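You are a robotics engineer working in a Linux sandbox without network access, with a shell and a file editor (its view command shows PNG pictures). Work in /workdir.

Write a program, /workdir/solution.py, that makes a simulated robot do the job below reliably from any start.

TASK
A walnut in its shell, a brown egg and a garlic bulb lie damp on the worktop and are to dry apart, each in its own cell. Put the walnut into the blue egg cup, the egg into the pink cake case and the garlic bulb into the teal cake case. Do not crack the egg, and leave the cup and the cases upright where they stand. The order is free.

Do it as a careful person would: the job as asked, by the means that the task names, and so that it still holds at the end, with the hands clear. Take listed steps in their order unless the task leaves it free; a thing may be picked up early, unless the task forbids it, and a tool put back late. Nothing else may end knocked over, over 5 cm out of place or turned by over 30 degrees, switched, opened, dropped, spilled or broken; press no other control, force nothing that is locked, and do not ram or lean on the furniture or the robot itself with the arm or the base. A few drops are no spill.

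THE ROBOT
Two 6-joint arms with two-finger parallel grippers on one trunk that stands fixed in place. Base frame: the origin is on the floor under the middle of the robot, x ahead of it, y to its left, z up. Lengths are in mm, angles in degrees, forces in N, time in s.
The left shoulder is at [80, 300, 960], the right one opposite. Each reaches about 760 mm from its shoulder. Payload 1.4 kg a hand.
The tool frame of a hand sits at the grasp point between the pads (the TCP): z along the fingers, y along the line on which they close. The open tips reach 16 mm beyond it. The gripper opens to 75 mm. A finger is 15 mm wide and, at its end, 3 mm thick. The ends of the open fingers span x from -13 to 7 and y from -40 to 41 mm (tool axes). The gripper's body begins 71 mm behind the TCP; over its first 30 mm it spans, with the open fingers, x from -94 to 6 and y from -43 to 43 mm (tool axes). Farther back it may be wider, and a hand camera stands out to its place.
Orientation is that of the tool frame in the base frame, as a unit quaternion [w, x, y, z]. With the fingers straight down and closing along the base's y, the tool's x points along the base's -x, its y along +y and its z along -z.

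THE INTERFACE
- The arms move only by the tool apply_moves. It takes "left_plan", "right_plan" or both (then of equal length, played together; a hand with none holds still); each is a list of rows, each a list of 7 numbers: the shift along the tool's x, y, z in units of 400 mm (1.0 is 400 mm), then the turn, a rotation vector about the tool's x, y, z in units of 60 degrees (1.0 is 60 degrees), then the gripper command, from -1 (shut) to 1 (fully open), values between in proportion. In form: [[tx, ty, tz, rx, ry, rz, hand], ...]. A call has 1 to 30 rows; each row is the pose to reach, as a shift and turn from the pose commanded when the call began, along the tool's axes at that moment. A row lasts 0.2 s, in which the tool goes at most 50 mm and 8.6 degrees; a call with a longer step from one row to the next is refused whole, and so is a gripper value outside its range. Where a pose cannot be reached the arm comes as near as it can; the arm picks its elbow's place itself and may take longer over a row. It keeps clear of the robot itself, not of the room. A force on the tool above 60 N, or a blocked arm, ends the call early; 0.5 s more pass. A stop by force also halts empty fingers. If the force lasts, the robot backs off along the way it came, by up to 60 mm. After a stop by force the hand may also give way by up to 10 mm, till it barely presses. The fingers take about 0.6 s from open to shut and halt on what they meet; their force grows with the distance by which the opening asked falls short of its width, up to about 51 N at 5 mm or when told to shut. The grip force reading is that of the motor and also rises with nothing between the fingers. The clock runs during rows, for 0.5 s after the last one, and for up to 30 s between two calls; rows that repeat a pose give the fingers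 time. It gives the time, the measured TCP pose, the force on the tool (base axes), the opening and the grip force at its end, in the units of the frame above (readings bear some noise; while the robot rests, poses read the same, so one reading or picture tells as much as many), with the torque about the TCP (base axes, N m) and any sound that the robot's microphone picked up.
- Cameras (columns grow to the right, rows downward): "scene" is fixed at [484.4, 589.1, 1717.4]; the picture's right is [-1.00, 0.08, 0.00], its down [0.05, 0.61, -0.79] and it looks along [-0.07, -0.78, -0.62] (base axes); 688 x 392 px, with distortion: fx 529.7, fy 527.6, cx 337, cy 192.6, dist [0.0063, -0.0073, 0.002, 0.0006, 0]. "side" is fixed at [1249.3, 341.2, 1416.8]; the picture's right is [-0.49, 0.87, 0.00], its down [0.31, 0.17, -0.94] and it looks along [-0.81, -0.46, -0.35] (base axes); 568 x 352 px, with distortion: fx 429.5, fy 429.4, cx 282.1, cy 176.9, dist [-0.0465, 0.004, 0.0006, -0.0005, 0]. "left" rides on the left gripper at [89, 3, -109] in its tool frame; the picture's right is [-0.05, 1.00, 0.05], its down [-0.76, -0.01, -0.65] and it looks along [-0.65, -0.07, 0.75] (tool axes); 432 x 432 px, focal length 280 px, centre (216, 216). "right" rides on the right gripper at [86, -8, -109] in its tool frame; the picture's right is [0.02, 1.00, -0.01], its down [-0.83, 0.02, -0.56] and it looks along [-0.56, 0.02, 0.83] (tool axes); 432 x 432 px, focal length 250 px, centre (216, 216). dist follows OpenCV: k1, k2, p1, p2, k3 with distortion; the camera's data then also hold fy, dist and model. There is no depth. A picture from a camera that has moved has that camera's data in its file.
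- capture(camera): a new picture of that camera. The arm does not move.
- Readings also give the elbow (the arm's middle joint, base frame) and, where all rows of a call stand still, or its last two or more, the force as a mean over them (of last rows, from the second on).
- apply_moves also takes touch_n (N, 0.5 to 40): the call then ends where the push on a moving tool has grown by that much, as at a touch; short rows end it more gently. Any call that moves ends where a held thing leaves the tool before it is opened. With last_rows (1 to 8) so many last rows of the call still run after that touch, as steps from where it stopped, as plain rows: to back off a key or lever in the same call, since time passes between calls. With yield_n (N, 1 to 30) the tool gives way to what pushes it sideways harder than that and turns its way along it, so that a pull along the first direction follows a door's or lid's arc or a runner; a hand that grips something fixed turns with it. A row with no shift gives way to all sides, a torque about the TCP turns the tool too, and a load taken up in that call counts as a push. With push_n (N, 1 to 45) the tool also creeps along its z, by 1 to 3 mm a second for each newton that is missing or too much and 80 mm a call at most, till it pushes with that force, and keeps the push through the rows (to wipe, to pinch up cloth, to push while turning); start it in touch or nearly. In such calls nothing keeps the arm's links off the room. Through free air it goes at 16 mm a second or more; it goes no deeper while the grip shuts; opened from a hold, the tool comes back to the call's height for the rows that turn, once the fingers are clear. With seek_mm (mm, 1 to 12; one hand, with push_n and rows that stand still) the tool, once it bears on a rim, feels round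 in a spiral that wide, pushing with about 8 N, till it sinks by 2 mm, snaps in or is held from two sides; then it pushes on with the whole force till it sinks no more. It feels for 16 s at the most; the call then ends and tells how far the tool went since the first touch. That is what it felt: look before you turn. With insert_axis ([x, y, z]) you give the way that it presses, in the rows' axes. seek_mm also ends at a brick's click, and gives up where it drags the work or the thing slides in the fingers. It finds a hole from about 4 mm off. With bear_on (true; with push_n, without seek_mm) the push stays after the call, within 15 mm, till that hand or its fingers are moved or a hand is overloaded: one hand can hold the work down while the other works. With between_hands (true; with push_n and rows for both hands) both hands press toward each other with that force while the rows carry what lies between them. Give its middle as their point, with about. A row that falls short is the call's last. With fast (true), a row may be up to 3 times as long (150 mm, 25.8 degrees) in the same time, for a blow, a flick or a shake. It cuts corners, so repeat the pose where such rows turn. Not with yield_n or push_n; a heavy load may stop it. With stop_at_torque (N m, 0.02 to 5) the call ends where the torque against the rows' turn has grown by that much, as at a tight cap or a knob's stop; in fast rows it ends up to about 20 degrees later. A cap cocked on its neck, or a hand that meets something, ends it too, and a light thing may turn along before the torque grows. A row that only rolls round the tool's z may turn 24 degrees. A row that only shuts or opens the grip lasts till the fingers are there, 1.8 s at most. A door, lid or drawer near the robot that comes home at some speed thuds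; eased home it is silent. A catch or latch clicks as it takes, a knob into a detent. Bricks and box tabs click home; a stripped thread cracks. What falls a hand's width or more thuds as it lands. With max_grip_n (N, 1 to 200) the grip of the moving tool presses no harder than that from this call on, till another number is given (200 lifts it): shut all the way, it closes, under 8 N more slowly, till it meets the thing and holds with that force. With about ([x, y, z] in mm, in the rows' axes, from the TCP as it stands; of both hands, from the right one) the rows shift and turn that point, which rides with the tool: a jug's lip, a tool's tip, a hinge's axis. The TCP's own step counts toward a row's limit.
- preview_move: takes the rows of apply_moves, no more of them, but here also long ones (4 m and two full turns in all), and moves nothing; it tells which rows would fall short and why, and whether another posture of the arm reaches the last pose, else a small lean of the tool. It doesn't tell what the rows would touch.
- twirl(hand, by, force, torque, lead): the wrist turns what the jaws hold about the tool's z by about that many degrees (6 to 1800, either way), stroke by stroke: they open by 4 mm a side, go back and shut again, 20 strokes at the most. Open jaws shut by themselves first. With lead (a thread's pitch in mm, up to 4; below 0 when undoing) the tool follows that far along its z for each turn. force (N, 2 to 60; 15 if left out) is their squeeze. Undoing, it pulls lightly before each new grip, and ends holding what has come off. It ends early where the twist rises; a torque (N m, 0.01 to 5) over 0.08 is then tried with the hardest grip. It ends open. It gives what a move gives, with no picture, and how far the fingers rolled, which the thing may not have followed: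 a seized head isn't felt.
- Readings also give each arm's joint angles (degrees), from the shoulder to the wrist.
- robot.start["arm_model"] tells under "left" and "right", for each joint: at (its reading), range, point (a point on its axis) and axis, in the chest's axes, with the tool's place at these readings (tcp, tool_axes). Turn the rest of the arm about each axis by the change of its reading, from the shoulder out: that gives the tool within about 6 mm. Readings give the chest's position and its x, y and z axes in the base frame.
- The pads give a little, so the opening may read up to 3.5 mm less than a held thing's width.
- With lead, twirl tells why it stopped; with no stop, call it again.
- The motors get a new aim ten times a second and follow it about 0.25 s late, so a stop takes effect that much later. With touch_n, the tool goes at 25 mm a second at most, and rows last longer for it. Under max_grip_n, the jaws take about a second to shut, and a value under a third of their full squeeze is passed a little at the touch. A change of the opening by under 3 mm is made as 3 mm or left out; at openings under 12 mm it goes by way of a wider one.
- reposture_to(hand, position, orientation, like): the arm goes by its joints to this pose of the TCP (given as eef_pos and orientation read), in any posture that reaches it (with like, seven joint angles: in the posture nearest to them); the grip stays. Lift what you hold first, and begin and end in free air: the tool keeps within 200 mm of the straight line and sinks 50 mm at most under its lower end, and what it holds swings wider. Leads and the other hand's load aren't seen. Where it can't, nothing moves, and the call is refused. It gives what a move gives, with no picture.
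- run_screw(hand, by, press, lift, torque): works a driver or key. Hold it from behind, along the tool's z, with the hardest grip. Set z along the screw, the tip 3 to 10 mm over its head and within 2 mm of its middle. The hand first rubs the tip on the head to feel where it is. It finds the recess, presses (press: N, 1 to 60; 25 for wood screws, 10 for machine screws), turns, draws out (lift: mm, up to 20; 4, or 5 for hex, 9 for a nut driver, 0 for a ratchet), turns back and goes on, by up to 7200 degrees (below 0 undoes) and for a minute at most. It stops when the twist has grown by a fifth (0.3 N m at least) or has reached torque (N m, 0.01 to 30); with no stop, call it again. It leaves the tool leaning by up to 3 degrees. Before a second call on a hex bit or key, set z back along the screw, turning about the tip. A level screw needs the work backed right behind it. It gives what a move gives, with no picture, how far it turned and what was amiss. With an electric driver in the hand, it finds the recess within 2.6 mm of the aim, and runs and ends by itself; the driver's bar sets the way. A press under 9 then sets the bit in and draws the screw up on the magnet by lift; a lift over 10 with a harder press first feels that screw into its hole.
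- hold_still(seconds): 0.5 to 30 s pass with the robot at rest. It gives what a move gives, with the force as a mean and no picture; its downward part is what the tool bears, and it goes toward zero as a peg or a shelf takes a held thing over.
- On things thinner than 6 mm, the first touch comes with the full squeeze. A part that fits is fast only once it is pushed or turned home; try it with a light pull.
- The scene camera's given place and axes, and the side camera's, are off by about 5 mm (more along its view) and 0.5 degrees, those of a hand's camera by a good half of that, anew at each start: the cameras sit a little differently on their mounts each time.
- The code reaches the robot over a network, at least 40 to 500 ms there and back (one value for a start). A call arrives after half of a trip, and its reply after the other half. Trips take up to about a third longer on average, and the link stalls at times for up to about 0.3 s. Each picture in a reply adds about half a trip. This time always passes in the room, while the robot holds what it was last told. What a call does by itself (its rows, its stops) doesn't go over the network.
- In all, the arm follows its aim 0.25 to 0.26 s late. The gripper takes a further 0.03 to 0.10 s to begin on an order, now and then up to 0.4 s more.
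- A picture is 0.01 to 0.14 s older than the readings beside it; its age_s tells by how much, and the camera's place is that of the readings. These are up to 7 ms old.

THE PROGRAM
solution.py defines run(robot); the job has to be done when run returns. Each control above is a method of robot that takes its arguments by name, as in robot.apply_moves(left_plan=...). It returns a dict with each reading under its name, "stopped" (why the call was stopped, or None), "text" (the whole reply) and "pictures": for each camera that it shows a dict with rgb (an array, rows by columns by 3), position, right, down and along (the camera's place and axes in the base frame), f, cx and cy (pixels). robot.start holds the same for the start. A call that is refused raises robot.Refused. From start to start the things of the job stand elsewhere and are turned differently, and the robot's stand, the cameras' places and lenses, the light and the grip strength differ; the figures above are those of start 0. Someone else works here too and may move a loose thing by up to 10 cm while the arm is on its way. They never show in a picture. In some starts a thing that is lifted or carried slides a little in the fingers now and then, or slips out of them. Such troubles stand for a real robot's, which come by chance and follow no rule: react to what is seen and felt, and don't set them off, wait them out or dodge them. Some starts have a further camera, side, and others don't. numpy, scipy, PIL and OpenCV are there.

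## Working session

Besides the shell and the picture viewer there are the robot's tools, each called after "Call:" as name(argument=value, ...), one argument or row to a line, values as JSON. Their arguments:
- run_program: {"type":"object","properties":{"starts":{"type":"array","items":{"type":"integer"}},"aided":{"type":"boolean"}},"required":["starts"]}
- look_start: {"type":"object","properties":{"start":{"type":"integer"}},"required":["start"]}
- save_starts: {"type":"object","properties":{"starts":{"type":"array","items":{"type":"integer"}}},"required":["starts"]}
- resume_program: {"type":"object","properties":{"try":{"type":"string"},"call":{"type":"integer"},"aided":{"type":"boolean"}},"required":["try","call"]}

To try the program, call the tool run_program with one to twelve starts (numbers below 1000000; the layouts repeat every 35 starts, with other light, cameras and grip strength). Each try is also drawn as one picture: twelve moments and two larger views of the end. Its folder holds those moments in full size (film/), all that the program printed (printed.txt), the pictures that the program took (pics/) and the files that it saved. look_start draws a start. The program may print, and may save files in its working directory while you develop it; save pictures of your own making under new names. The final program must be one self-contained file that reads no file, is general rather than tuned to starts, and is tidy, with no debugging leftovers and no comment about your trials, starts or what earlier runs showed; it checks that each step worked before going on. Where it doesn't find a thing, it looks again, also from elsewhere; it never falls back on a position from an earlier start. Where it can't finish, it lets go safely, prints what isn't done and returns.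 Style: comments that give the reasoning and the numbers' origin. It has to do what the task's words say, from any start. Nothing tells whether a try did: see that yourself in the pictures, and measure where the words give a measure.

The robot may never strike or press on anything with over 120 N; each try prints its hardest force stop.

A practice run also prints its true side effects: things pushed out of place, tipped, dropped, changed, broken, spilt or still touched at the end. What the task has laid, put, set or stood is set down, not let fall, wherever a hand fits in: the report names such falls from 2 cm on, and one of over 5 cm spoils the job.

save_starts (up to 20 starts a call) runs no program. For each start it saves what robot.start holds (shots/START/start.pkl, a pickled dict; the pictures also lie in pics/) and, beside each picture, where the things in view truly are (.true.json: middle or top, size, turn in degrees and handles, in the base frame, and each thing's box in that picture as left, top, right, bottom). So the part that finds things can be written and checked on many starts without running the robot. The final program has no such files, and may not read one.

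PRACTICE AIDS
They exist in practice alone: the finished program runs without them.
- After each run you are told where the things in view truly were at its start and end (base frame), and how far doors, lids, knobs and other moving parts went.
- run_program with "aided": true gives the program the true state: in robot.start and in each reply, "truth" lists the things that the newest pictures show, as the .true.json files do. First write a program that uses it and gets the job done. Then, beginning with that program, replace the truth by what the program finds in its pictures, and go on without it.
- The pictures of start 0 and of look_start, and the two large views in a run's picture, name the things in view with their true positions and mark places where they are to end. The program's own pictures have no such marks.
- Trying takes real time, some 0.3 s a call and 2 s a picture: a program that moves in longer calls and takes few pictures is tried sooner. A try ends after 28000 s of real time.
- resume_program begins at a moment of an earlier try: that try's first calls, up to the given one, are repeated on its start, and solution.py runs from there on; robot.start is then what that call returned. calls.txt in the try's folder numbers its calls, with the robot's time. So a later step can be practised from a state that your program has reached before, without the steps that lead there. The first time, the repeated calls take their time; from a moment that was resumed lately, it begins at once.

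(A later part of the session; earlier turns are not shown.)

Call:
run_program(
  starts=[31,66,101,136,171],
  aided=true,
)

```text
start 31: the program ran to its end; ended at 52 s after 50 calls; force stops 0; side effects: none; picture: runs/024_start31/film.png
truly, at the start (base frame, mm): walnut middle [768.0, -69.0, 932.0], turned 34.0 degrees; egg cup middle [465.0, 86.0, 942.0], turned -171.0 degrees; egg middle [586.0, -250.0, 938.0], turned -122.0 degrees; silicone cake case middle [456.0, -205.0, 933.0], turned -63.0 degrees; garlic middle [485.0, -404.0, 937.0], turned -117.0 degrees; silicone cake case middle [601.0, -443.0, 933.0], turned 140.0 degrees; dishwasher start button middle [312.0, -405.0, 779.0], slid to -0.0 (shut 0.0, open 2.0); dishwasher program dial middle [317.0, -155.0, 785.0], turned to 0.0 degrees (shut 0.0, open 240.0); dishwasher power button middle [331.0, -56.0, 779.0], slid to -0.0 (shut 0.0, open 2.0); checked tea towel middle [382.0, 211.0, 607.0], its own corners [[389.0, 308.0, 361.0], [384.0, 115.0, 354.0], [383.0, 106.0, 537.0], [394.0, 305.0, 536.0]], 4% lying open; right sink cupboard door middle [459.0, 319.0, 509.0], turned to 0.0 degrees (shut 0.0, open 80.0); dishwasher door middle [358.0, -243.0, 475.0], turned to -0.0 degrees (shut 0.0, open 88.0)
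truly, at the end (base frame, mm): walnut middle [604.0, -109.0, 933.0], turned -5.0 degrees; egg cup middle [465.0, 86.0, 942.0], turned -171.0 degrees; egg middle [586.0, -250.0, 938.0], turned -122.0 degrees; silicone cake case middle [456.0, -205.0, 933.0], turned -63.0 degrees; garlic middle [485.0, -404.0, 937.0], turned -117.0 degrees; silicone cake case middle [601.0, -443.0, 933.0], turned 140.0 degrees; dishwasher power button middle [331.0, -56.0, 779.0], slid to -0.0 (shut 0.0, open 2.0); green tea jar middle [843.0, -448.0, 975.0], turned -106.0 degrees; checked tea towel middle [382.0, 211.0, 607.0], its own corners [[389.0, 308.0, 361.0], [384.0, 115.0, 354.0], [383.0, 106.0, 537.0], [394.0, 305.0, 536.0]], 4% lying open
truly, parts that move: dishwasher start button slides from 0 (shut) to 2 (open) mm: -0 at the start, -0 to -0 on the way, -0 at the end; dishwasher program dial turns from 0 (shut) to 240 (open) degrees: 0 at the start, 0 to 0 on the way, 0 at the end; dishwasher power button slides from 0 (shut) to 2 (open) mm: -0 at the start, -0 to -0 on the way, -0 at the end; right sink cupboard door turns from 0 (shut) to 80 (open) degrees: 0 at the start, 0 to 0 on the way, 0 at the end; dishwasher door turns from 0 (shut) to 88 (open) degrees: -0 at the start, -0 to -0 on the way, -0 at the end
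FETCHED

start 66: the program ran to its end; ended at 41 s after 37 calls; force stops 0; side effects: none; picture: runs/024_start66/film.png
truly, at the start (base frame, mm): walnut middle [768.0, -69.0, 932.0], turned 34.0 degrees; egg cup middle [465.0, 86.0, 942.0], turned -171.0 degrees; egg middle [586.0, -250.0, 938.0], turned -122.0 degrees; silicone cake case middle [456.0, -205.0, 933.0], turned -63.0 degrees; garlic middle [485.0, -404.0, 937.0], turned -117.0 degrees; silicone cake case middle [601.0, -443.0, 933.0], turned 140.0 degrees; dishwasher start button middle [312.0, -405.0, 779.0], slid to -0.0 (shut 0.0, open 2.0); dishwasher program dial middle [317.0, -155.0, 785.0], turned to 0.0 degrees (shut 0.0, open 240.0); checked tea towel middle [382.0, 211.0, 607.0], its own corners [[389.0, 308.0, 361.0], [384.0, 115.0, 354.0], [383.0, 106.0, 537.0], [394.0, 305.0, 536.0]], 4% lying open; right sink cupboard door middle [459.0, 319.0, 509.0], turned to 0.0 degrees (shut 0.0, open 80.0); dishwasher door middle [358.0, -243.0, 475.0], turned to -0.0 degrees (shut 0.0, open 88.0)
truly, at the end (base frame, mm): walnut middle [807.0, -51.0, 932.0], turned 38.0 degrees; egg cup middle [465.0, 86.0, 942.0], turned -171.0 degrees; egg middle [586.0, -250.0, 938.0], turned -122.0 degrees; silicone cake case middle [456.0, -205.0, 933.0], turned -63.0 degrees; garlic middle [485.0, -404.0, 937.0], turned -117.0 degrees; silicone cake case middle [601.0, -443.0, 933.0], turned 140.0 degrees; plug middle [964.0, 214.0, 934.0], turned -83.0 degrees; kitchen roll middle [978.0, -363.0, 1030.0], turned -61.0 degrees; green tea jar middle [843.0, -448.0, 975.0], turned -106.0 degrees; checked tea towel middle [382.0, 211.0, 607.0], its own corners [[389.0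, 308.0, 361.0], [384.0, 115.0, 354.0], [383.0, 106.0, 537.0], [394.0, 305.0, 536.0]], 4% lying open
truly, parts that move: dishwasher start button slides from 0 (shut) to 2 (open) mm: -0 at the start, -0 to -0 on the way, -0 at the end; dishwasher program dial turns from 0 (shut) to 240 (open) degrees: 0 at the start, 0 to 0 on the way, 0 at the end; right sink cupboard door turns from 0 (shut) to 80 (open) degrees: 0 at the start, 0 to 0 on the way, 0 at the end; dishwasher door turns from 0 (shut) to 88 (open) degrees: -0 at the start, -0 to -0 on the way, -0 at the end
Setback: the right arm stopped: stopped in row 1 (right hand): the held thing left the tool; the commanded pose is now the measured one.

start 101: the program ran to its end; ended at 50 s after 55 calls; force stops 0; side effects: none; picture: runs/024_start101/film.png
truly, at the start (base frame, mm): walnut middle [768.0, -69.0, 932.0], turned 34.0 degrees; egg cup middle [465.0, 86.0, 942.0], turned -171.0 degrees; egg middle [586.0, -250.0, 938.0], turned -122.0 degrees; silicone cake case middle [456.0, -205.0, 933.0], turned -63.0 degrees; garlic middle [485.0, -404.0, 937.0], turned -117.0 degrees; silicone cake case middle [601.0, -443.0, 933.0], turned 140.0 degrees; dishwasher start button middle [312.0, -405.0, 779.0], slid to -0.0 (shut 0.0, open 2.0); dishwasher program dial middle [317.0, -155.0, 785.0], turned to 0.0 degrees (shut 0.0, open 240.0); checked tea towel middle [382.0, 211.0, 607.0], its own corners [[389.0, 308.0, 361.0], [384.0, 115.0, 354.0], [383.0, 106.0, 537.0], [394.0, 305.0, 536.0]], 4% lying open; right sink cupboard door middle [459.0, 319.0, 509.0], turned to 0.0 degrees (shut 0.0, open 80.0); dishwasher door middle [358.0, -243.0, 475.0], turned to -0.0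 degrees (shut 0.0, open 88.0)
truly, at the end (base frame, mm): walnut middle [617.0, -108.0, 933.0], turned 10.0 degrees; egg cup middle [465.0, 86.0, 942.0], turned -171.0 degrees; egg middle [586.0, -250.0, 938.0], turned -122.0 degrees; silicone cake case middle [456.0, -205.0, 933.0], turned -63.0 degrees; garlic middle [485.0, -404.0, 937.0], turned -117.0 degrees; silicone cake case middle [601.0, -443.0, 933.0], turned 140.0 degrees; green tea jar middle [843.0, -448.0, 975.0], turned -106.0 degrees; checked tea towel middle [382.0, 211.0, 607.0], its own corners [[389.0, 308.0, 361.0], [384.0, 115.0, 354.0], [383.0, 106.0, 537.0], [394.0, 305.0, 536.0]], 4% lying open
truly, parts that move: dishwasher start button slides from 0 (shut) to 2 (open) mm: -0 at the start, -0 to -0 on the way, -0 at the end; dishwasher program dial turns from 0 (shut) to 240 (open) degrees: 0 at the start, 0 to 0 on the way, 0 at the end; right sink cupboard door turns from 0 (shut) to 80 (open) degrees: 0 at the start, 0 to 0 on the way, 0 at the end; dishwasher door turns from 0 (shut) to 88 (open) degrees: -0 at the start, -0 to -0 on the way, -0 at the end
FETCHED

start 136: the program ran to its end; ended at 53 s after 53 calls; force stops 0; side effects: none; picture: runs/024_start136/film.png
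truly, at the start (base frame, mm): walnut middle [768.0, -69.0, 932.0], turned 34.0 degrees; egg cup middle [465.0, 86.0, 942.0], turned -171.0 degrees; egg middle [586.0, -250.0, 938.0], turned -122.0 degrees; silicone cake case middle [456.0, -205.0, 933.0], turned -63.0 degrees; garlic middle [485.0, -404.0, 937.0], turned -117.0 degrees; silicone cake case middle [601.0, -443.0, 933.0], turned 140.0 degrees; dishwasher start button middle [312.0, -405.0, 779.0], slid to -0.0 (shut 0.0, open 2.0); dishwasher program dial middle [317.0, -155.0, 785.0], turned to 0.0 degrees (shut 0.0, open 240.0); checked tea towel middle [382.0, 211.0, 607.0], its own corners [[389.0, 308.0, 361.0], [384.0, 115.0, 354.0], [383.0, 106.0, 537.0], [394.0, 305.0, 536.0]], 4% lying open; right sink cupboard door middle [459.0, 319.0, 509.0], turned to 0.0 degrees (shut 0.0, open 80.0); dishwasher door middle [358.0, -243.0, 475.0], turned to -0.0 degrees (shut 0.0, open 88.0)
truly, at the end (base frame, mm): walnut middle [596.0, -109.0, 933.0], turned -4.0 degrees; egg cup middle [465.0, 86.0, 942.0], turned -171.0 degrees; egg middle [586.0, -250.0, 938.0], turned -122.0 degrees; silicone cake case middle [456.0, -205.0, 933.0], turned -63.0 degrees; garlic middle [485.0, -404.0, 937.0], turned -117.0 degrees; silicone cake case middle [601.0, -443.0, 933.0], turned 140.0 degrees; dishwasher program dial middle [317.0, -155.0, 785.0], turned to 0.0 degrees (shut 0.0, open 240.0); green tea jar middle [843.0, -448.0, 975.0], turned -106.0 degrees; checked tea towel middle [382.0, 211.0, 607.0], its own corners [[389.0, 308.0, 361.0], [384.0, 115.0, 354.0], [383.0, 106.0, 537.0], [394.0, 305.0, 536.0]], 4% lying open
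truly, parts that move: dishwasher start button slides from 0 (shut) to 2 (open) mm: -0 at the start, -0 to -0 on the way, -0 at the end; dishwasher program dial turns from 0 (shut) to 240 (open) degrees: 0 at the start, 0 to 0 on the way, 0 at the end; right sink cupboard door turns from 0 (shut) to 80 (open) degrees: 0 at the start, 0 to 0 on the way, 0 at the end; dishwasher door turns from 0 (shut) to 88 (open) degrees: -0 at the start, -0 to -0 on the way, -0 at the end
FETCHED

start 171: the program ran to its end; ended at 51 s after 55 calls; force stops 0; side effects: none; picture: runs/024_start171/film.png
truly, at the start (base frame, mm): walnut middle [768.0, -69.0, 932.0], turned 34.0 degrees; egg cup middle [465.0, 86.0, 942.0], turned -171.0 degrees; egg middle [586.0, -250.0, 938.0], turned -122.0 degrees; silicone cake case middle [456.0, -205.0, 933.0], turned -63.0 degrees; garlic middle [485.0, -404.0, 937.0], turned -117.0 degrees; silicone cake case middle [601.0, -443.0, 933.0], turned 140.0 degrees; dishwasher start button middle [312.0, -405.0, 779.0], slid to -0.0 (shut 0.0, open 2.0); dishwasher program dial middle [317.0, -155.0, 785.0], turned to 0.0 degrees (shut 0.0, open 240.0); checked tea towel middle [382.0, 211.0, 607.0], its own corners [[389.0, 308.0, 361.0], [384.0, 115.0, 354.0], [383.0, 106.0, 537.0], [394.0, 305.0, 536.0]], 4% lying open; right sink cupboard door middle [459.0, 319.0, 509.0], turned to 0.0 degrees (shut 0.0, open 80.0); dishwasher door middle [358.0, -243.0, 475.0], turned to -0.0 degrees (shut 0.0, open 88.0)
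truly, at the end (base frame, mm): walnut middle [611.0, -114.0, 933.0], turned -4.0 degrees; egg cup middle [465.0, 86.0, 942.0], turned -171.0 degrees; egg middle [586.0, -250.0, 938.0], turned -122.0 degrees; silicone cake case middle [456.0, -205.0, 933.0], turned -63.0 degrees; garlic middle [485.0, -404.0, 937.0], turned -117.0 degrees; silicone cake case middle [601.0, -443.0, 933.0], turned 140.0 degrees; dishwasher program dial middle [317.0, -155.0, 785.0], turned to 0.0 degrees (shut 0.0, open 240.0); green tea jar middle [843.0, -448.0, 975.0], turned -106.0 degrees; checked tea towel middle [382.0, 211.0, 607.0], its own corners [[389.0, 308.0, 361.0], [384.0, 115.0, 354.0], [383.0, 106.0, 537.0], [394.0, 305.0, 536.0]], 4% lying open
truly, parts that move: dishwasher start button slides from 0 (shut) to 2 (open) mm: -0 at the start, -0 to -0 on the way, -0 at the end; dishwasher program dial turns from 0 (shut) to 240 (open) degrees: 0 at the start, 0 to 0 on the way, 0 at the end; right sink cupboard door turns from 0 (shut) to 80 (open) degrees: 0 at the start, 0 to 0 on the way, 0 at the end; dishwasher door turns from 0 (shut) to 88 (open) degrees: -0 at the start, -0 to -0 on the way, -0 at the end
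FETCHED
```

```bash
cd /workdir && ls && wc -l src/* && cat src/10_things.py src/20_arm.py src/30_vision.py src/35_mount.py
```

```text
V.pkl
__pycache__
build.sh
col.py
dev.py
ds.pkl
ed.py
exp.py
fing.py
fing2.py
glob.pkl
kin.py
kinfit.py
lg.sh
lib.py
meas.pkl
mont.py
obs.pkl
old
per0.py
pics
reach.py
runs
search.py
shots
sol_dev_backup.py
solution.py
src
start0
steps.pkl
steps2.pkl
summ.py
t1.py
t_body.py
t_collect.py
t_dip.py
t_dist.py
t_err.py
t_eval.py
t_far.py
t_ff.py
t_fr2.py
t_fric.py
t_glob.py
t_j.py
t_meas.py
t_mount.py
t_plan.py
t_replay.py
t_scene.py
t_set.py
t_set2.py
t_set3.py
t_vc.py
t_vc2.py
t_yaw.py
t_yaw2.py
t_yaw3.py
t_yaw4.py
t_yaw5.py
t_yaw6.py
t_yaw7.py
t_yaw8.py
t_yaw9.py
v
vs.py
x_far.py
x_set.py
   83 src/10_things.py
   63 src/20_arm.py
  210 src/30_vision.py
   42 src/35_mount.py
  225 src/40_map.py
  297 src/50_plan.py
  183 src/60_move.py
  258 src/70_job.py
 1361 total
import copy
from dataclasses import dataclass

import cv2
import numpy as np
from scipy import linalg, ndimage
from scipy.spatial.transform import Rotation

UP = np.array([0.0, 0.0, 1.0])
HANDS = ("left", "right")
CAMERAS = ("scene", "side", *HANDS)

# ------------------------------------------------------------------ things

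JOBS = {"walnut": "blue cup", "egg": "pink case", "garlic": "teal case"}
# Nominal sizes; each thing's own scale is fitted from the pictures. The loose
# things are ellipsoids (half length, half width, half height), the cells are
# stacks of circles (radius, height over the worktop).
HALF_AXES = {"egg": (27.0, 20.8, 20.0), "walnut": (17.0, 14.3, 14.1),
             "garlic": (21.2, 21.2, 20.3)}
CASE = ((21.6, 0.5), (31.7, 28.5))
CIRCLES = {"pink case": CASE, "teal case": CASE,
           "blue cup": ((18.6, 0.5), (20.9, 24.0), (22.1, 46.3))}
NAMES = (*CIRCLES, *HALF_AXES)  # the least mistakable first
# Colour against the white worktop, in the plane of log(R/G) and log(G/B),
# which cancels cast and exposure: hue, its tolerance (degrees), least chroma.
COLOURS = {"walnut": (63, 24, 0.25), "egg": (38, 27, 0.18),
           "blue cup": (-128, 32, 0.22), "pink case": (-22, 30, 0.22),
           "teal case": (180, 25, 0.45)}
# Where a thing's middle goes between the pads: 8 to 10 mm behind the tips, so
# that it hangs well into its cell while the tips are still above the rim.
GRIP_POINT = {"walnut": (-1, 0, 8), "egg": (-1, 0, 6), "garlic": (-1, 0, 6)}
GRIP_FORCE = 16  # over twenty times an egg's weight, and half of what cracks it
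LET_GO = 7.0  # the pads give by 1 mm, and the opening changes in steps of 3 mm or more


def length(v):
    return np.linalg.norm(v, axis=-1)


def unit(v):
    return v / np.maximum(length(v), 1e-9)[..., None]


def lack(value, least):
    return np.maximum(least - value, 0)


def disc(radius, step):
    """A grid of level offsets that fills a circle."""
    steps = step * np.arange(-(radius // step), radius // step + 1)
    grid = np.stack(np.meshgrid(steps, steps, [0.0]), -1).reshape(-1, 3)
    return grid[length(grid) <= radius]


def turn(rotation_vector):
    """Rotation matrices of rotation vectors in degrees."""
    return Rotation.from_rotvec(rotation_vector, degrees=True).as_matrix()


def turn_of(matrix):
    return Rotation.from_matrix(matrix).as_rotvec(degrees=True)


def half_height(name):
    return HALF_AXES[name][2] if name in HALF_AXES else CIRCLES[name][-1][1] / 2


def extent(name, directions, oval=(0.0, 0.0)):
    """How far the thing reaches from its middle along unit directions.

    oval is the cosine and sine of twice the long axis's heading. In this form
    the heading enters linearly, and (0, 0) stands for a heading not yet known.
    """
    x, y, z = np.moveaxis(directions, -1, 0)
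    if name in CIRCLES:
        return np.max([r * np.hypot(x, y) + (h - half_height(name)) * z
                       for r, h in CIRCLES[name]], axis=0)
    a, b, c = np.square(HALF_AXES[name])
    lengthwise = oval[0] * (x * x - y * y) + oval[1] * 2 * x * y
    return np.sqrt(np.abs((a + b) / 2 * (x * x + y * y) + (a - b) / 2 * lengthwise + c * z * z))


# -------------------------------------------------------- the arm's geometry

# Links as robot.start["arm_model"] gives them. The last two joint axes cross
# at WRIST (tool frame), so the inverse kinematics has a closed form.
SHOULDER_OUT, UPPER_ARM, FOREARM, FOREARM_BEND, WRIST_LINK = 20.0, 264.0, 252.25, 13.76, 74.0
WRIST = np.array([-44.0, 0.0, -166.3])
PIVOT = {"left": np.array([60.0, 300.0, 960.0]), "right": np.array([60.0, -300.0, 960.0])}
# Swing, shoulder, elbow (from straight on), wrist pitch, wrist yaw, roll.
JOINT_LOW = np.array([-148.0, -88.0, FOREARM_BEND + 4, -88.0, -88.0, -118.0])
JOINT_HIGH = np.array([148.0, 118.0, 175.0, 88.0, 88.0, 118.0])
LEAST_BEND = 10.0  # a straighter elbow gains under 2 mm, and its angle goes wild
OPEN = 75.0


def attitude(azimuth, tilt, roll):
    """Tool axes: fingers tilted from straight down toward an azimuth, then rolled."""
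    angles = np.stack(np.broadcast_arrays(azimuth, 180.0 - np.asarray(tilt), roll), -1)
    return Rotation.from_euler("ZYZ", angles, degrees=True).as_matrix()


def forward(hand, joints):
    """TCP places and tool axes for rows of joint angles."""
    swing, shoulder, elbow, pitch, yaw, roll = np.atleast_2d(joints).T
    lean = shoulder + elbow + pitch
    links = np.radians([shoulder, shoulder + elbow - FOREARM_BEND, lean])
    lengths = np.array([UPPER_ARM, FOREARM, WRIST_LINK])
    plane = turn(swing[:, None] * UP)
    in_plane = np.stack([SHOULDER_OUT + lengths @ np.sin(links), 0 * swing, lengths @ np.cos(links)], -1)
    axes = plane @ Rotation.from_euler("YXZ", np.c_[lean, yaw, roll], degrees=True).as_matrix()
    return PIVOT[hand] + np.einsum("nij,nj->ni", plane, in_plane) - axes @ WRIST, axes


def inverse(hand, places, axes, least_bend=0.0):
    """Joint angles for rows of poses, and by how many mm the arm is too short."""
    axes = np.reshape(axes, (-1, 3, 3))
    wrist = places + axes @ WRIST - PIVOT[hand]
    swing = np.degrees(np.arctan2(wrist[:, 1], wrist[:, 0]))
    m = turn(-swing[:, None] * UP) @ axes
    lean = np.arctan2(m[:, 0, 2], m[:, 2, 2]) % (2 * np.pi)
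    yaw, roll = -np.arcsin(np.clip(m[:, 1, 2], -1, 1)), np.arctan2(m[:, 1, 0], m[:, 1, 1])
    out = np.hypot(wrist[:, 0], wrist[:, 1]) - SHOULDER_OUT - WRIST_LINK * np.sin(lean)
    up = wrist[:, 2] - WRIST_LINK * np.cos(lean)
    cos = (out ** 2 + up ** 2 - UPPER_ARM ** 2 - FOREARM ** 2) / (2 * UPPER_ARM * FOREARM)
    bend = np.maximum(np.arccos(np.clip(cos, -1, 1)), np.radians(least_bend))
    span = FOREARM * np.sin(bend), UPPER_ARM + FOREARM * np.cos(bend)
    shoulder = np.arctan2(out, up) - np.arctan2(*span)
    elbow = bend + np.radians(FOREARM_BEND)
    joints = np.c_[swing, np.degrees([shoulder, elbow, lean - shoulder - elbow, yaw, roll]).T]
    return joints, np.hypot(out, up) - np.hypot(*span)


# A finger is a wedge: (z, least x, greatest x, thickness) of its sections in
# the tool frame, from the data sheet and its outline in the hand camera.
FINGER = np.array([(16, -5, 7, 3.5), (0, -16, 7, 4.5), (-16, -27, 7, 6.5),
                   (-38, -43, 8, 16.0), (-62, -60, 9, 25.0)])


def finger_corners(side, opening):
    """Corners of the sections of one finger (side -1 or 1): sections x 4 x 3."""
    return np.array([[(x, side * (opening / 2 + t), z) for x in (low, high) for t in (0, thickness)]
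                     for z, low, high, thickness in FINGER])


# ------------------------------------------------------------------ pictures

class View:
    """One picture with its camera's pose and lens."""

    def __init__(self, camera, picture):
        self.camera = camera
        self.origin = np.array(picture["position"], float)
        rows = [picture["right"], picture["down"], picture["along"]]
        self.axes = Rotation.from_matrix(np.transpose(rows)).as_matrix()
        # The given centre counts from the picture's corner, array indices
        # from the first pixel's middle: half a pixel apart.
        self.lens = np.array([[picture["f"], 0, picture["cx"] - 0.5],
                              [0, picture.get("fy", picture["f"]), picture["cy"] - 0.5], [0, 0, 1]])
        self.distortion = np.array(picture.get("dist", np.zeros(5)), float)
        self.rgb = cv2.GaussianBlur(np.asarray(picture["rgb"], np.float32), (0, 0), 0.8)
        # The added 8 grey levels keep the grain of dark parts from reading as colour.
        red, green, blue = np.moveaxis(np.log(self.rgb + 8), -1, 0)
        colour = np.dstack([red - green, green - blue, (red + green + blue) / 3])
        # The brighter half of a picture of this white kitchen is its white point.
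        some = colour.reshape(-1, 3)[::7]
        self.colour = colour - np.median(some[some[:, 2] >= np.median(some[:, 2])], axis=0)
        self.hidden = np.zeros(self.rgb.shape[:2], np.uint8)

    def project(self, points):
        """Pixels of base-frame points; far outside for those not before the lens."""
        local = (points - self.origin) @ self.axes
        x, y = np.moveaxis(local[..., :2] / np.maximum(local[..., 2:], 1e-3), -1, 0)
        k1, k2, p1, p2, k3 = self.distortion[:5]
        behind = (local[..., 2] < 5) | (x * x + y * y > 6)
        x, y = np.where(behind, 0, x), np.where(behind, 0, y)
        r2 = x * x + y * y
        radial = 1 + r2 * (k1 + r2 * (k2 + r2 * k3))
        bent = np.stack([x * radial + 2 * p1 * x * y + p2 * (r2 + 2 * x * x),
                         y * radial + p1 * (r2 + 2 * y * y) + 2 * p2 * x * y], -1)
        return np.where(behind[..., None], -1e4, bent * np.diag(self.lens)[:2] + self.lens[:2, 2])

    def rays(self, pixels):
        """Unit rays, in the camera's axes, through pixels."""
        flat = cv2.undistortPoints(np.reshape(pixels, (-1, 1, 2)).astype(float), self.lens, self.distortion)
        return unit(np.c_[flat[:, 0], np.ones(len(flat))])

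    def shows(self, pixels):
        """Which pixels are in the picture and not behind the own gripper."""
        height, width = self.hidden.shape
        u, v = np.moveaxis(np.rint(pixels).astype(int), -1, 0)
        inside = (u > 0) & (u < width - 1) & (v > 0) & (v < height - 1)
        return inside & (self.hidden[np.clip(v, 0, height - 1), np.clip(u, 0, width - 1)] == 0)

    def hide(self, points, grow=2):
        """Mark the convex outline of the points as showing nothing behind it."""
        pixels = self.project(np.reshape(points, (-1, 3)))
        pixels = pixels[pixels[:, 0] > -1e3]
        if len(pixels) > 2:
            hull = cv2.convexHull(np.rint(pixels).astype(np.int32))
            cv2.fillConvexPoly(self.hidden, hull, 1)
            cv2.polylines(self.hidden, [hull], True, 1, 2 * grow)

    def rim(self, name, middles, count, oval=(0.0, 0.0)):
        """Offsets from the thing's middle to a rough outline that faces the camera."""
        sight = unit(middles - self.origin)
        across = unit(np.cross(sight, UP))
        angles = np.linspace(0, 2 * np.pi, count, endpoint=False)[:, None]
        spokes = across[..., None, :] * np.cos(angles) + np.cross(sight, across)[..., None, :] * np.sin(angles)
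        return spokes * extent(name, spokes, oval)[..., None]


def sample(image, pixels):
    at = [pixels[..., 1], pixels[..., 0]]
    return np.stack([ndimage.map_coordinates(image[..., k], at, order=1, mode="nearest") for k in range(3)], -1)


def chroma(colour):
    return np.hypot(colour[..., 0], colour[..., 1])


def hue_error(colour, hue):
    return np.abs((np.degrees(np.arctan2(colour[..., 1], colour[..., 0])) - hue + 180) % 360 - 180)


def warmth(colour):
    """Yellowness; garlic has 0.05 to 0.15 more of it than the worktop beside it."""
    return 0.5 * colour[..., 0] + colour[..., 1]


def pale(colour):
    """Neither coloured nor as dark as the gripper: worktop, wall or garlic."""
    return (chroma(colour) < 0.3) & (colour[..., 2] > -1.15)


def has_colour(name, colour):
    if name == "garlic":
        return pale(colour)
    hue, tolerance, least = COLOURS[name]
    darkest = -2.4 if name in CIRCLES else -1.8
    return (hue_error(colour, hue) < tolerance) & (chroma(colour) > least) & (colour[..., 2] > darkest)


def match(view, name, middles):
    """Score, up to about 1, for the thing being at each of the places.

    Along 12 spokes its colour has to show inside the outline and end outside
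    it, so size tells the egg from the walnut and both from woodwork.
    """
    middles = np.atleast_2d(middles)
    rings = np.array([0.3, 0.68, 1.4])[:, None, None, None]
    pixels = view.project(middles[:, None] + rings * view.rim(name, middles, 12))
    colour, shown = sample(view.colour, pixels), view.shows(pixels)

    def mean(values, where):
        return (values * where).sum((0, 2)) / np.maximum(where.sum((0, 2)), 1)

    inner = np.stack([mean(colour[:2, ..., k], shown[:2]) for k in range(3)], -1)
    if name == "garlic":
        around = shown[2:] & pale(colour[2:])
        step = np.clip((warmth(colour[:2]) - warmth(colour[2:])) / 0.05, -1, 4)
        step = np.where(pale(colour[:2]), np.tanh(1.3 * step), -1)
        score = mean(step, around & shown[:2]) * np.minimum(1, (around & shown[:2]).sum((0, 2)) / 14)
        outer = np.stack([mean(colour[2:, ..., k], around) for k in range(3)], -1)
        score -= np.clip((hue_error(inner - outer, 62) - 20) / 40, 0, 1)
    else:
        own = has_colour(name, colour)
        score = mean(own[:2], shown[:2]) - mean(own[2:], shown[2:])
        score -= 0.15 * np.minimum(hue_error(inner, COLOURS[name][0]) / COLOURS[name][1], 2) ** 2
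        score -= 0.15 * mean(~pale(colour[2:]), shown[2:])
    return score * np.clip(shown[:2].mean((0, 2)) * 2, 0, 1) * (0.9 + 0.1 * shown[:2].mean((0, 2)))


def search(view, name, middles, handicap=0.0):
    """The middle of the best scoring cluster among these places, and its score."""
    pixels = view.project(middles)
    colour = sample(view.colour, pixels)
    likely = view.shows(pixels) & has_colour(name, colour)
    if not likely.any():
        return None, 0.0
    scores = match(view, name, middles[likely]) - np.broadcast_to(handicap, len(middles))[likely]
    middles, top = middles[likely], np.argmax(scores)
    near = (scores > scores[top] - 0.06) & (length(middles - middles[top]) < 20)
    return middles[near].mean(0), scores[top]


def search_across(view, name, middle, reach):
    """Search across the line of sight, up to reach mm from where the thing is expected."""
    sight = unit(middle - view.origin)
    across = unit(np.cross(sight, UP))
    return search(view, name, middle + disc(reach, 2.0) @ [across, np.cross(sight, across), sight])


def match_filled(view, thing, feet):
    """Score, up to 1, for the thing lying in its cell, and that upright at each of the feet.

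    The thing's colour has to fill the middle of the cell's mouth, and the
    cell's colour has to run round the near half of the rim.
    """
    radius, top = CIRCLES[JOBS[thing]][-1]
    near = unit((view.origin - feet.mean(0)) * [1, 1, 0])
    rim = turn(np.linspace(-80, 80, 9)[:, None] * UP) @ near * (radius - 3) + (top - 4) * UP
    shares = []
    for name, points in (thing, disc(7, 3.0) + top * UP), (JOBS[thing], rim):
        pixels = view.project(feet[:, None] + points)
        shown = view.shows(pixels)
        right = shown & has_colour(name, sample(view.colour, pixels))
        shares.append(right.sum(1) / np.maximum(shown.sum(1), 0.6 * len(points)))
    return np.minimum(*shares)


def outline(view, name, middle, oval):
    """Normals (camera axes) of the planes through the lens that graze the thing.

    The edge is sought on 72 spokes. Only the stretches against a plain
    background count, so a partly covered thing is still measured rightly.
    """
    centre = view.project(middle)
    spokes = view.project(middle + view.rim(name, middle, 72, oval)) - centre
    if length(spokes).max() > 150 or length(spokes).min() < 3:
        return np.empty((0, 3))
    way = unit(spokes)[:, None]
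    shares = np.linspace(0.45 if name in CIRCLES else 0.65, 1.4, 100)
    pixels = centre + shares[:, None] * spokes[:, None]
    gap = 2.0 if length(spokes).mean() < 15 else 3.0
    inner, outer = sample(view.colour, pixels - gap * way), sample(view.colour, pixels + gap * way)
    slope = np.linalg.norm(sample(view.rgb, pixels + 0.7 * way) - sample(view.rgb, pixels - 0.7 * way), axis=-1)
    before, after = sample(view.colour, pixels - 1.2 * way), sample(view.colour, pixels + 1.2 * way)
    if name == "garlic":
        fall = warmth(before - after)
        strength = pale(inner) * np.where(pale(outer), 500 * fall + 0.2 * slope * (fall > 0), slope)
        strength = ndimage.gaussian_filter1d(strength, 0.8, axis=0, mode="wrap")
    else:
        ends = ~has_colour(name, outer) | (chroma(outer) < 0.6 * chroma(inner))
        strength = slope + 200 * (chroma(before) - chroma(after))
        strength *= ndimage.uniform_filter1d(1.0 * (has_colour(name, inner) & ends), 3, axis=1)
    spoke, found = np.arange(72), strength.argmax(1)
    usual = ndimage.median_filter(found, 5, mode="wrap")
    found = np.where(np.abs(shares[found] - shares[usual]) > 0.06, usual, found)
    edge = pixels[spoke, found]
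    good = (strength.max(1) > 6) & pale(outer[spoke, found])
    good &= view.shows(edge + gap * way[:, 0]) & view.shows(edge)
    rays = view.rays(edge)
    sight = view.rays(centre)[0]
    flat = rays / (rays @ sight)[:, None] - sight
    first = unit(flat[0])
    angles = np.linspace(0, 2 * np.pi, 24, endpoint=False)[:, None]
    directions = first * np.cos(angles) + np.cross(sight, first) * np.sin(angles)
    reach = np.where(good, directions @ flat.T, -np.inf)
    # An outermost point at the end of a visible stretch is no true tangent.
    true = (good & np.roll(good, 1) & np.roll(good, -1))[reach.argmax(1)]
    true &= good[(directions @ unit(flat).T).argmax(1)] & (reach.max(1) >= (directions @ flat.T).max(1) - 0.003)
    return unit(directions[true] - reach.max(1)[true, None] * sight)


# Edges of a finger as the hand camera sees them: lines (x, distance from the
# pad, z) along the outer ridge, across the tip and along the pad's far side.
FINGER_EDGES = np.array([((8, 19.0, -46), (7, 9.2, -21)), ((7, 6.0, -12), (6, 3.5, 8)),
                         ((4.5, 2.2, 15.5), (4.5, 0.8, 15.5)), ((-8, 0, 12), (-36, 0, -28))])


def mount_error(view, place, axes, opening):
    """Where the hand camera truly sits (shift in tool axes), from the fingers' edges.

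    None if too few edges stand out against the background.
    """
    rows, shifts = [], []
    for side in (-1, 1):
        lines = (FINGER_EDGES + [0, opening / 2, 0]) * [1, side, 1] @ axes.T + place
        points = np.concatenate([np.linspace(*line, 5) for line in lines])
        pixels = view.project(points)
        along = np.repeat(unit(view.project(lines[:, 1]) - view.project(lines[:, 0])), 5, axis=0)
        outward = side * along[:, ::-1] * [-1, 1]

        def brightening(at, span):
            return (sample(view.rgb, at + span * outward) - sample(view.rgb, at - span * outward)).mean(-1)

        # A mount error of 10 mm moves a finger by some 18 pixels.
        grid = np.mgrid[-18:19, -18:19].reshape(2, -1).T
        whole = grid[np.tanh(brightening(pixels + grid[:, None], 1.5) / 80).sum(1).argmax()]
        steps = np.arange(-4, 4.01, 0.2)
        profile = brightening(pixels + whole + steps[:, None, None] * outward, 0.7)
        peak = np.maximum(profile - 0.6 * profile.max(0), 0) + 1e-9
        clear = profile.max(0) > 15
        motion = np.stack([view.project(points - axis) - pixels for axis in axes.T], -1)
        rows.append(np.einsum("ni,nij->nj", outward, motion)[clear])
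        shifts.append((outward @ whole + steps @ peak / peak.sum(0))[clear])
        if clear.sum() < 16:
            return None
    rows, shifts = np.concatenate(rows), np.concatenate(shifts)
    weights = np.ones(len(shifts))
    for _ in range(8):
        error = np.linalg.solve(rows.T * weights @ rows + np.eye(3) / 25, rows.T * weights @ shifts)
        weights = 1 / (1 + (rows @ error - shifts) ** 2)
    return error if weights.mean() > 0.6 else None
```

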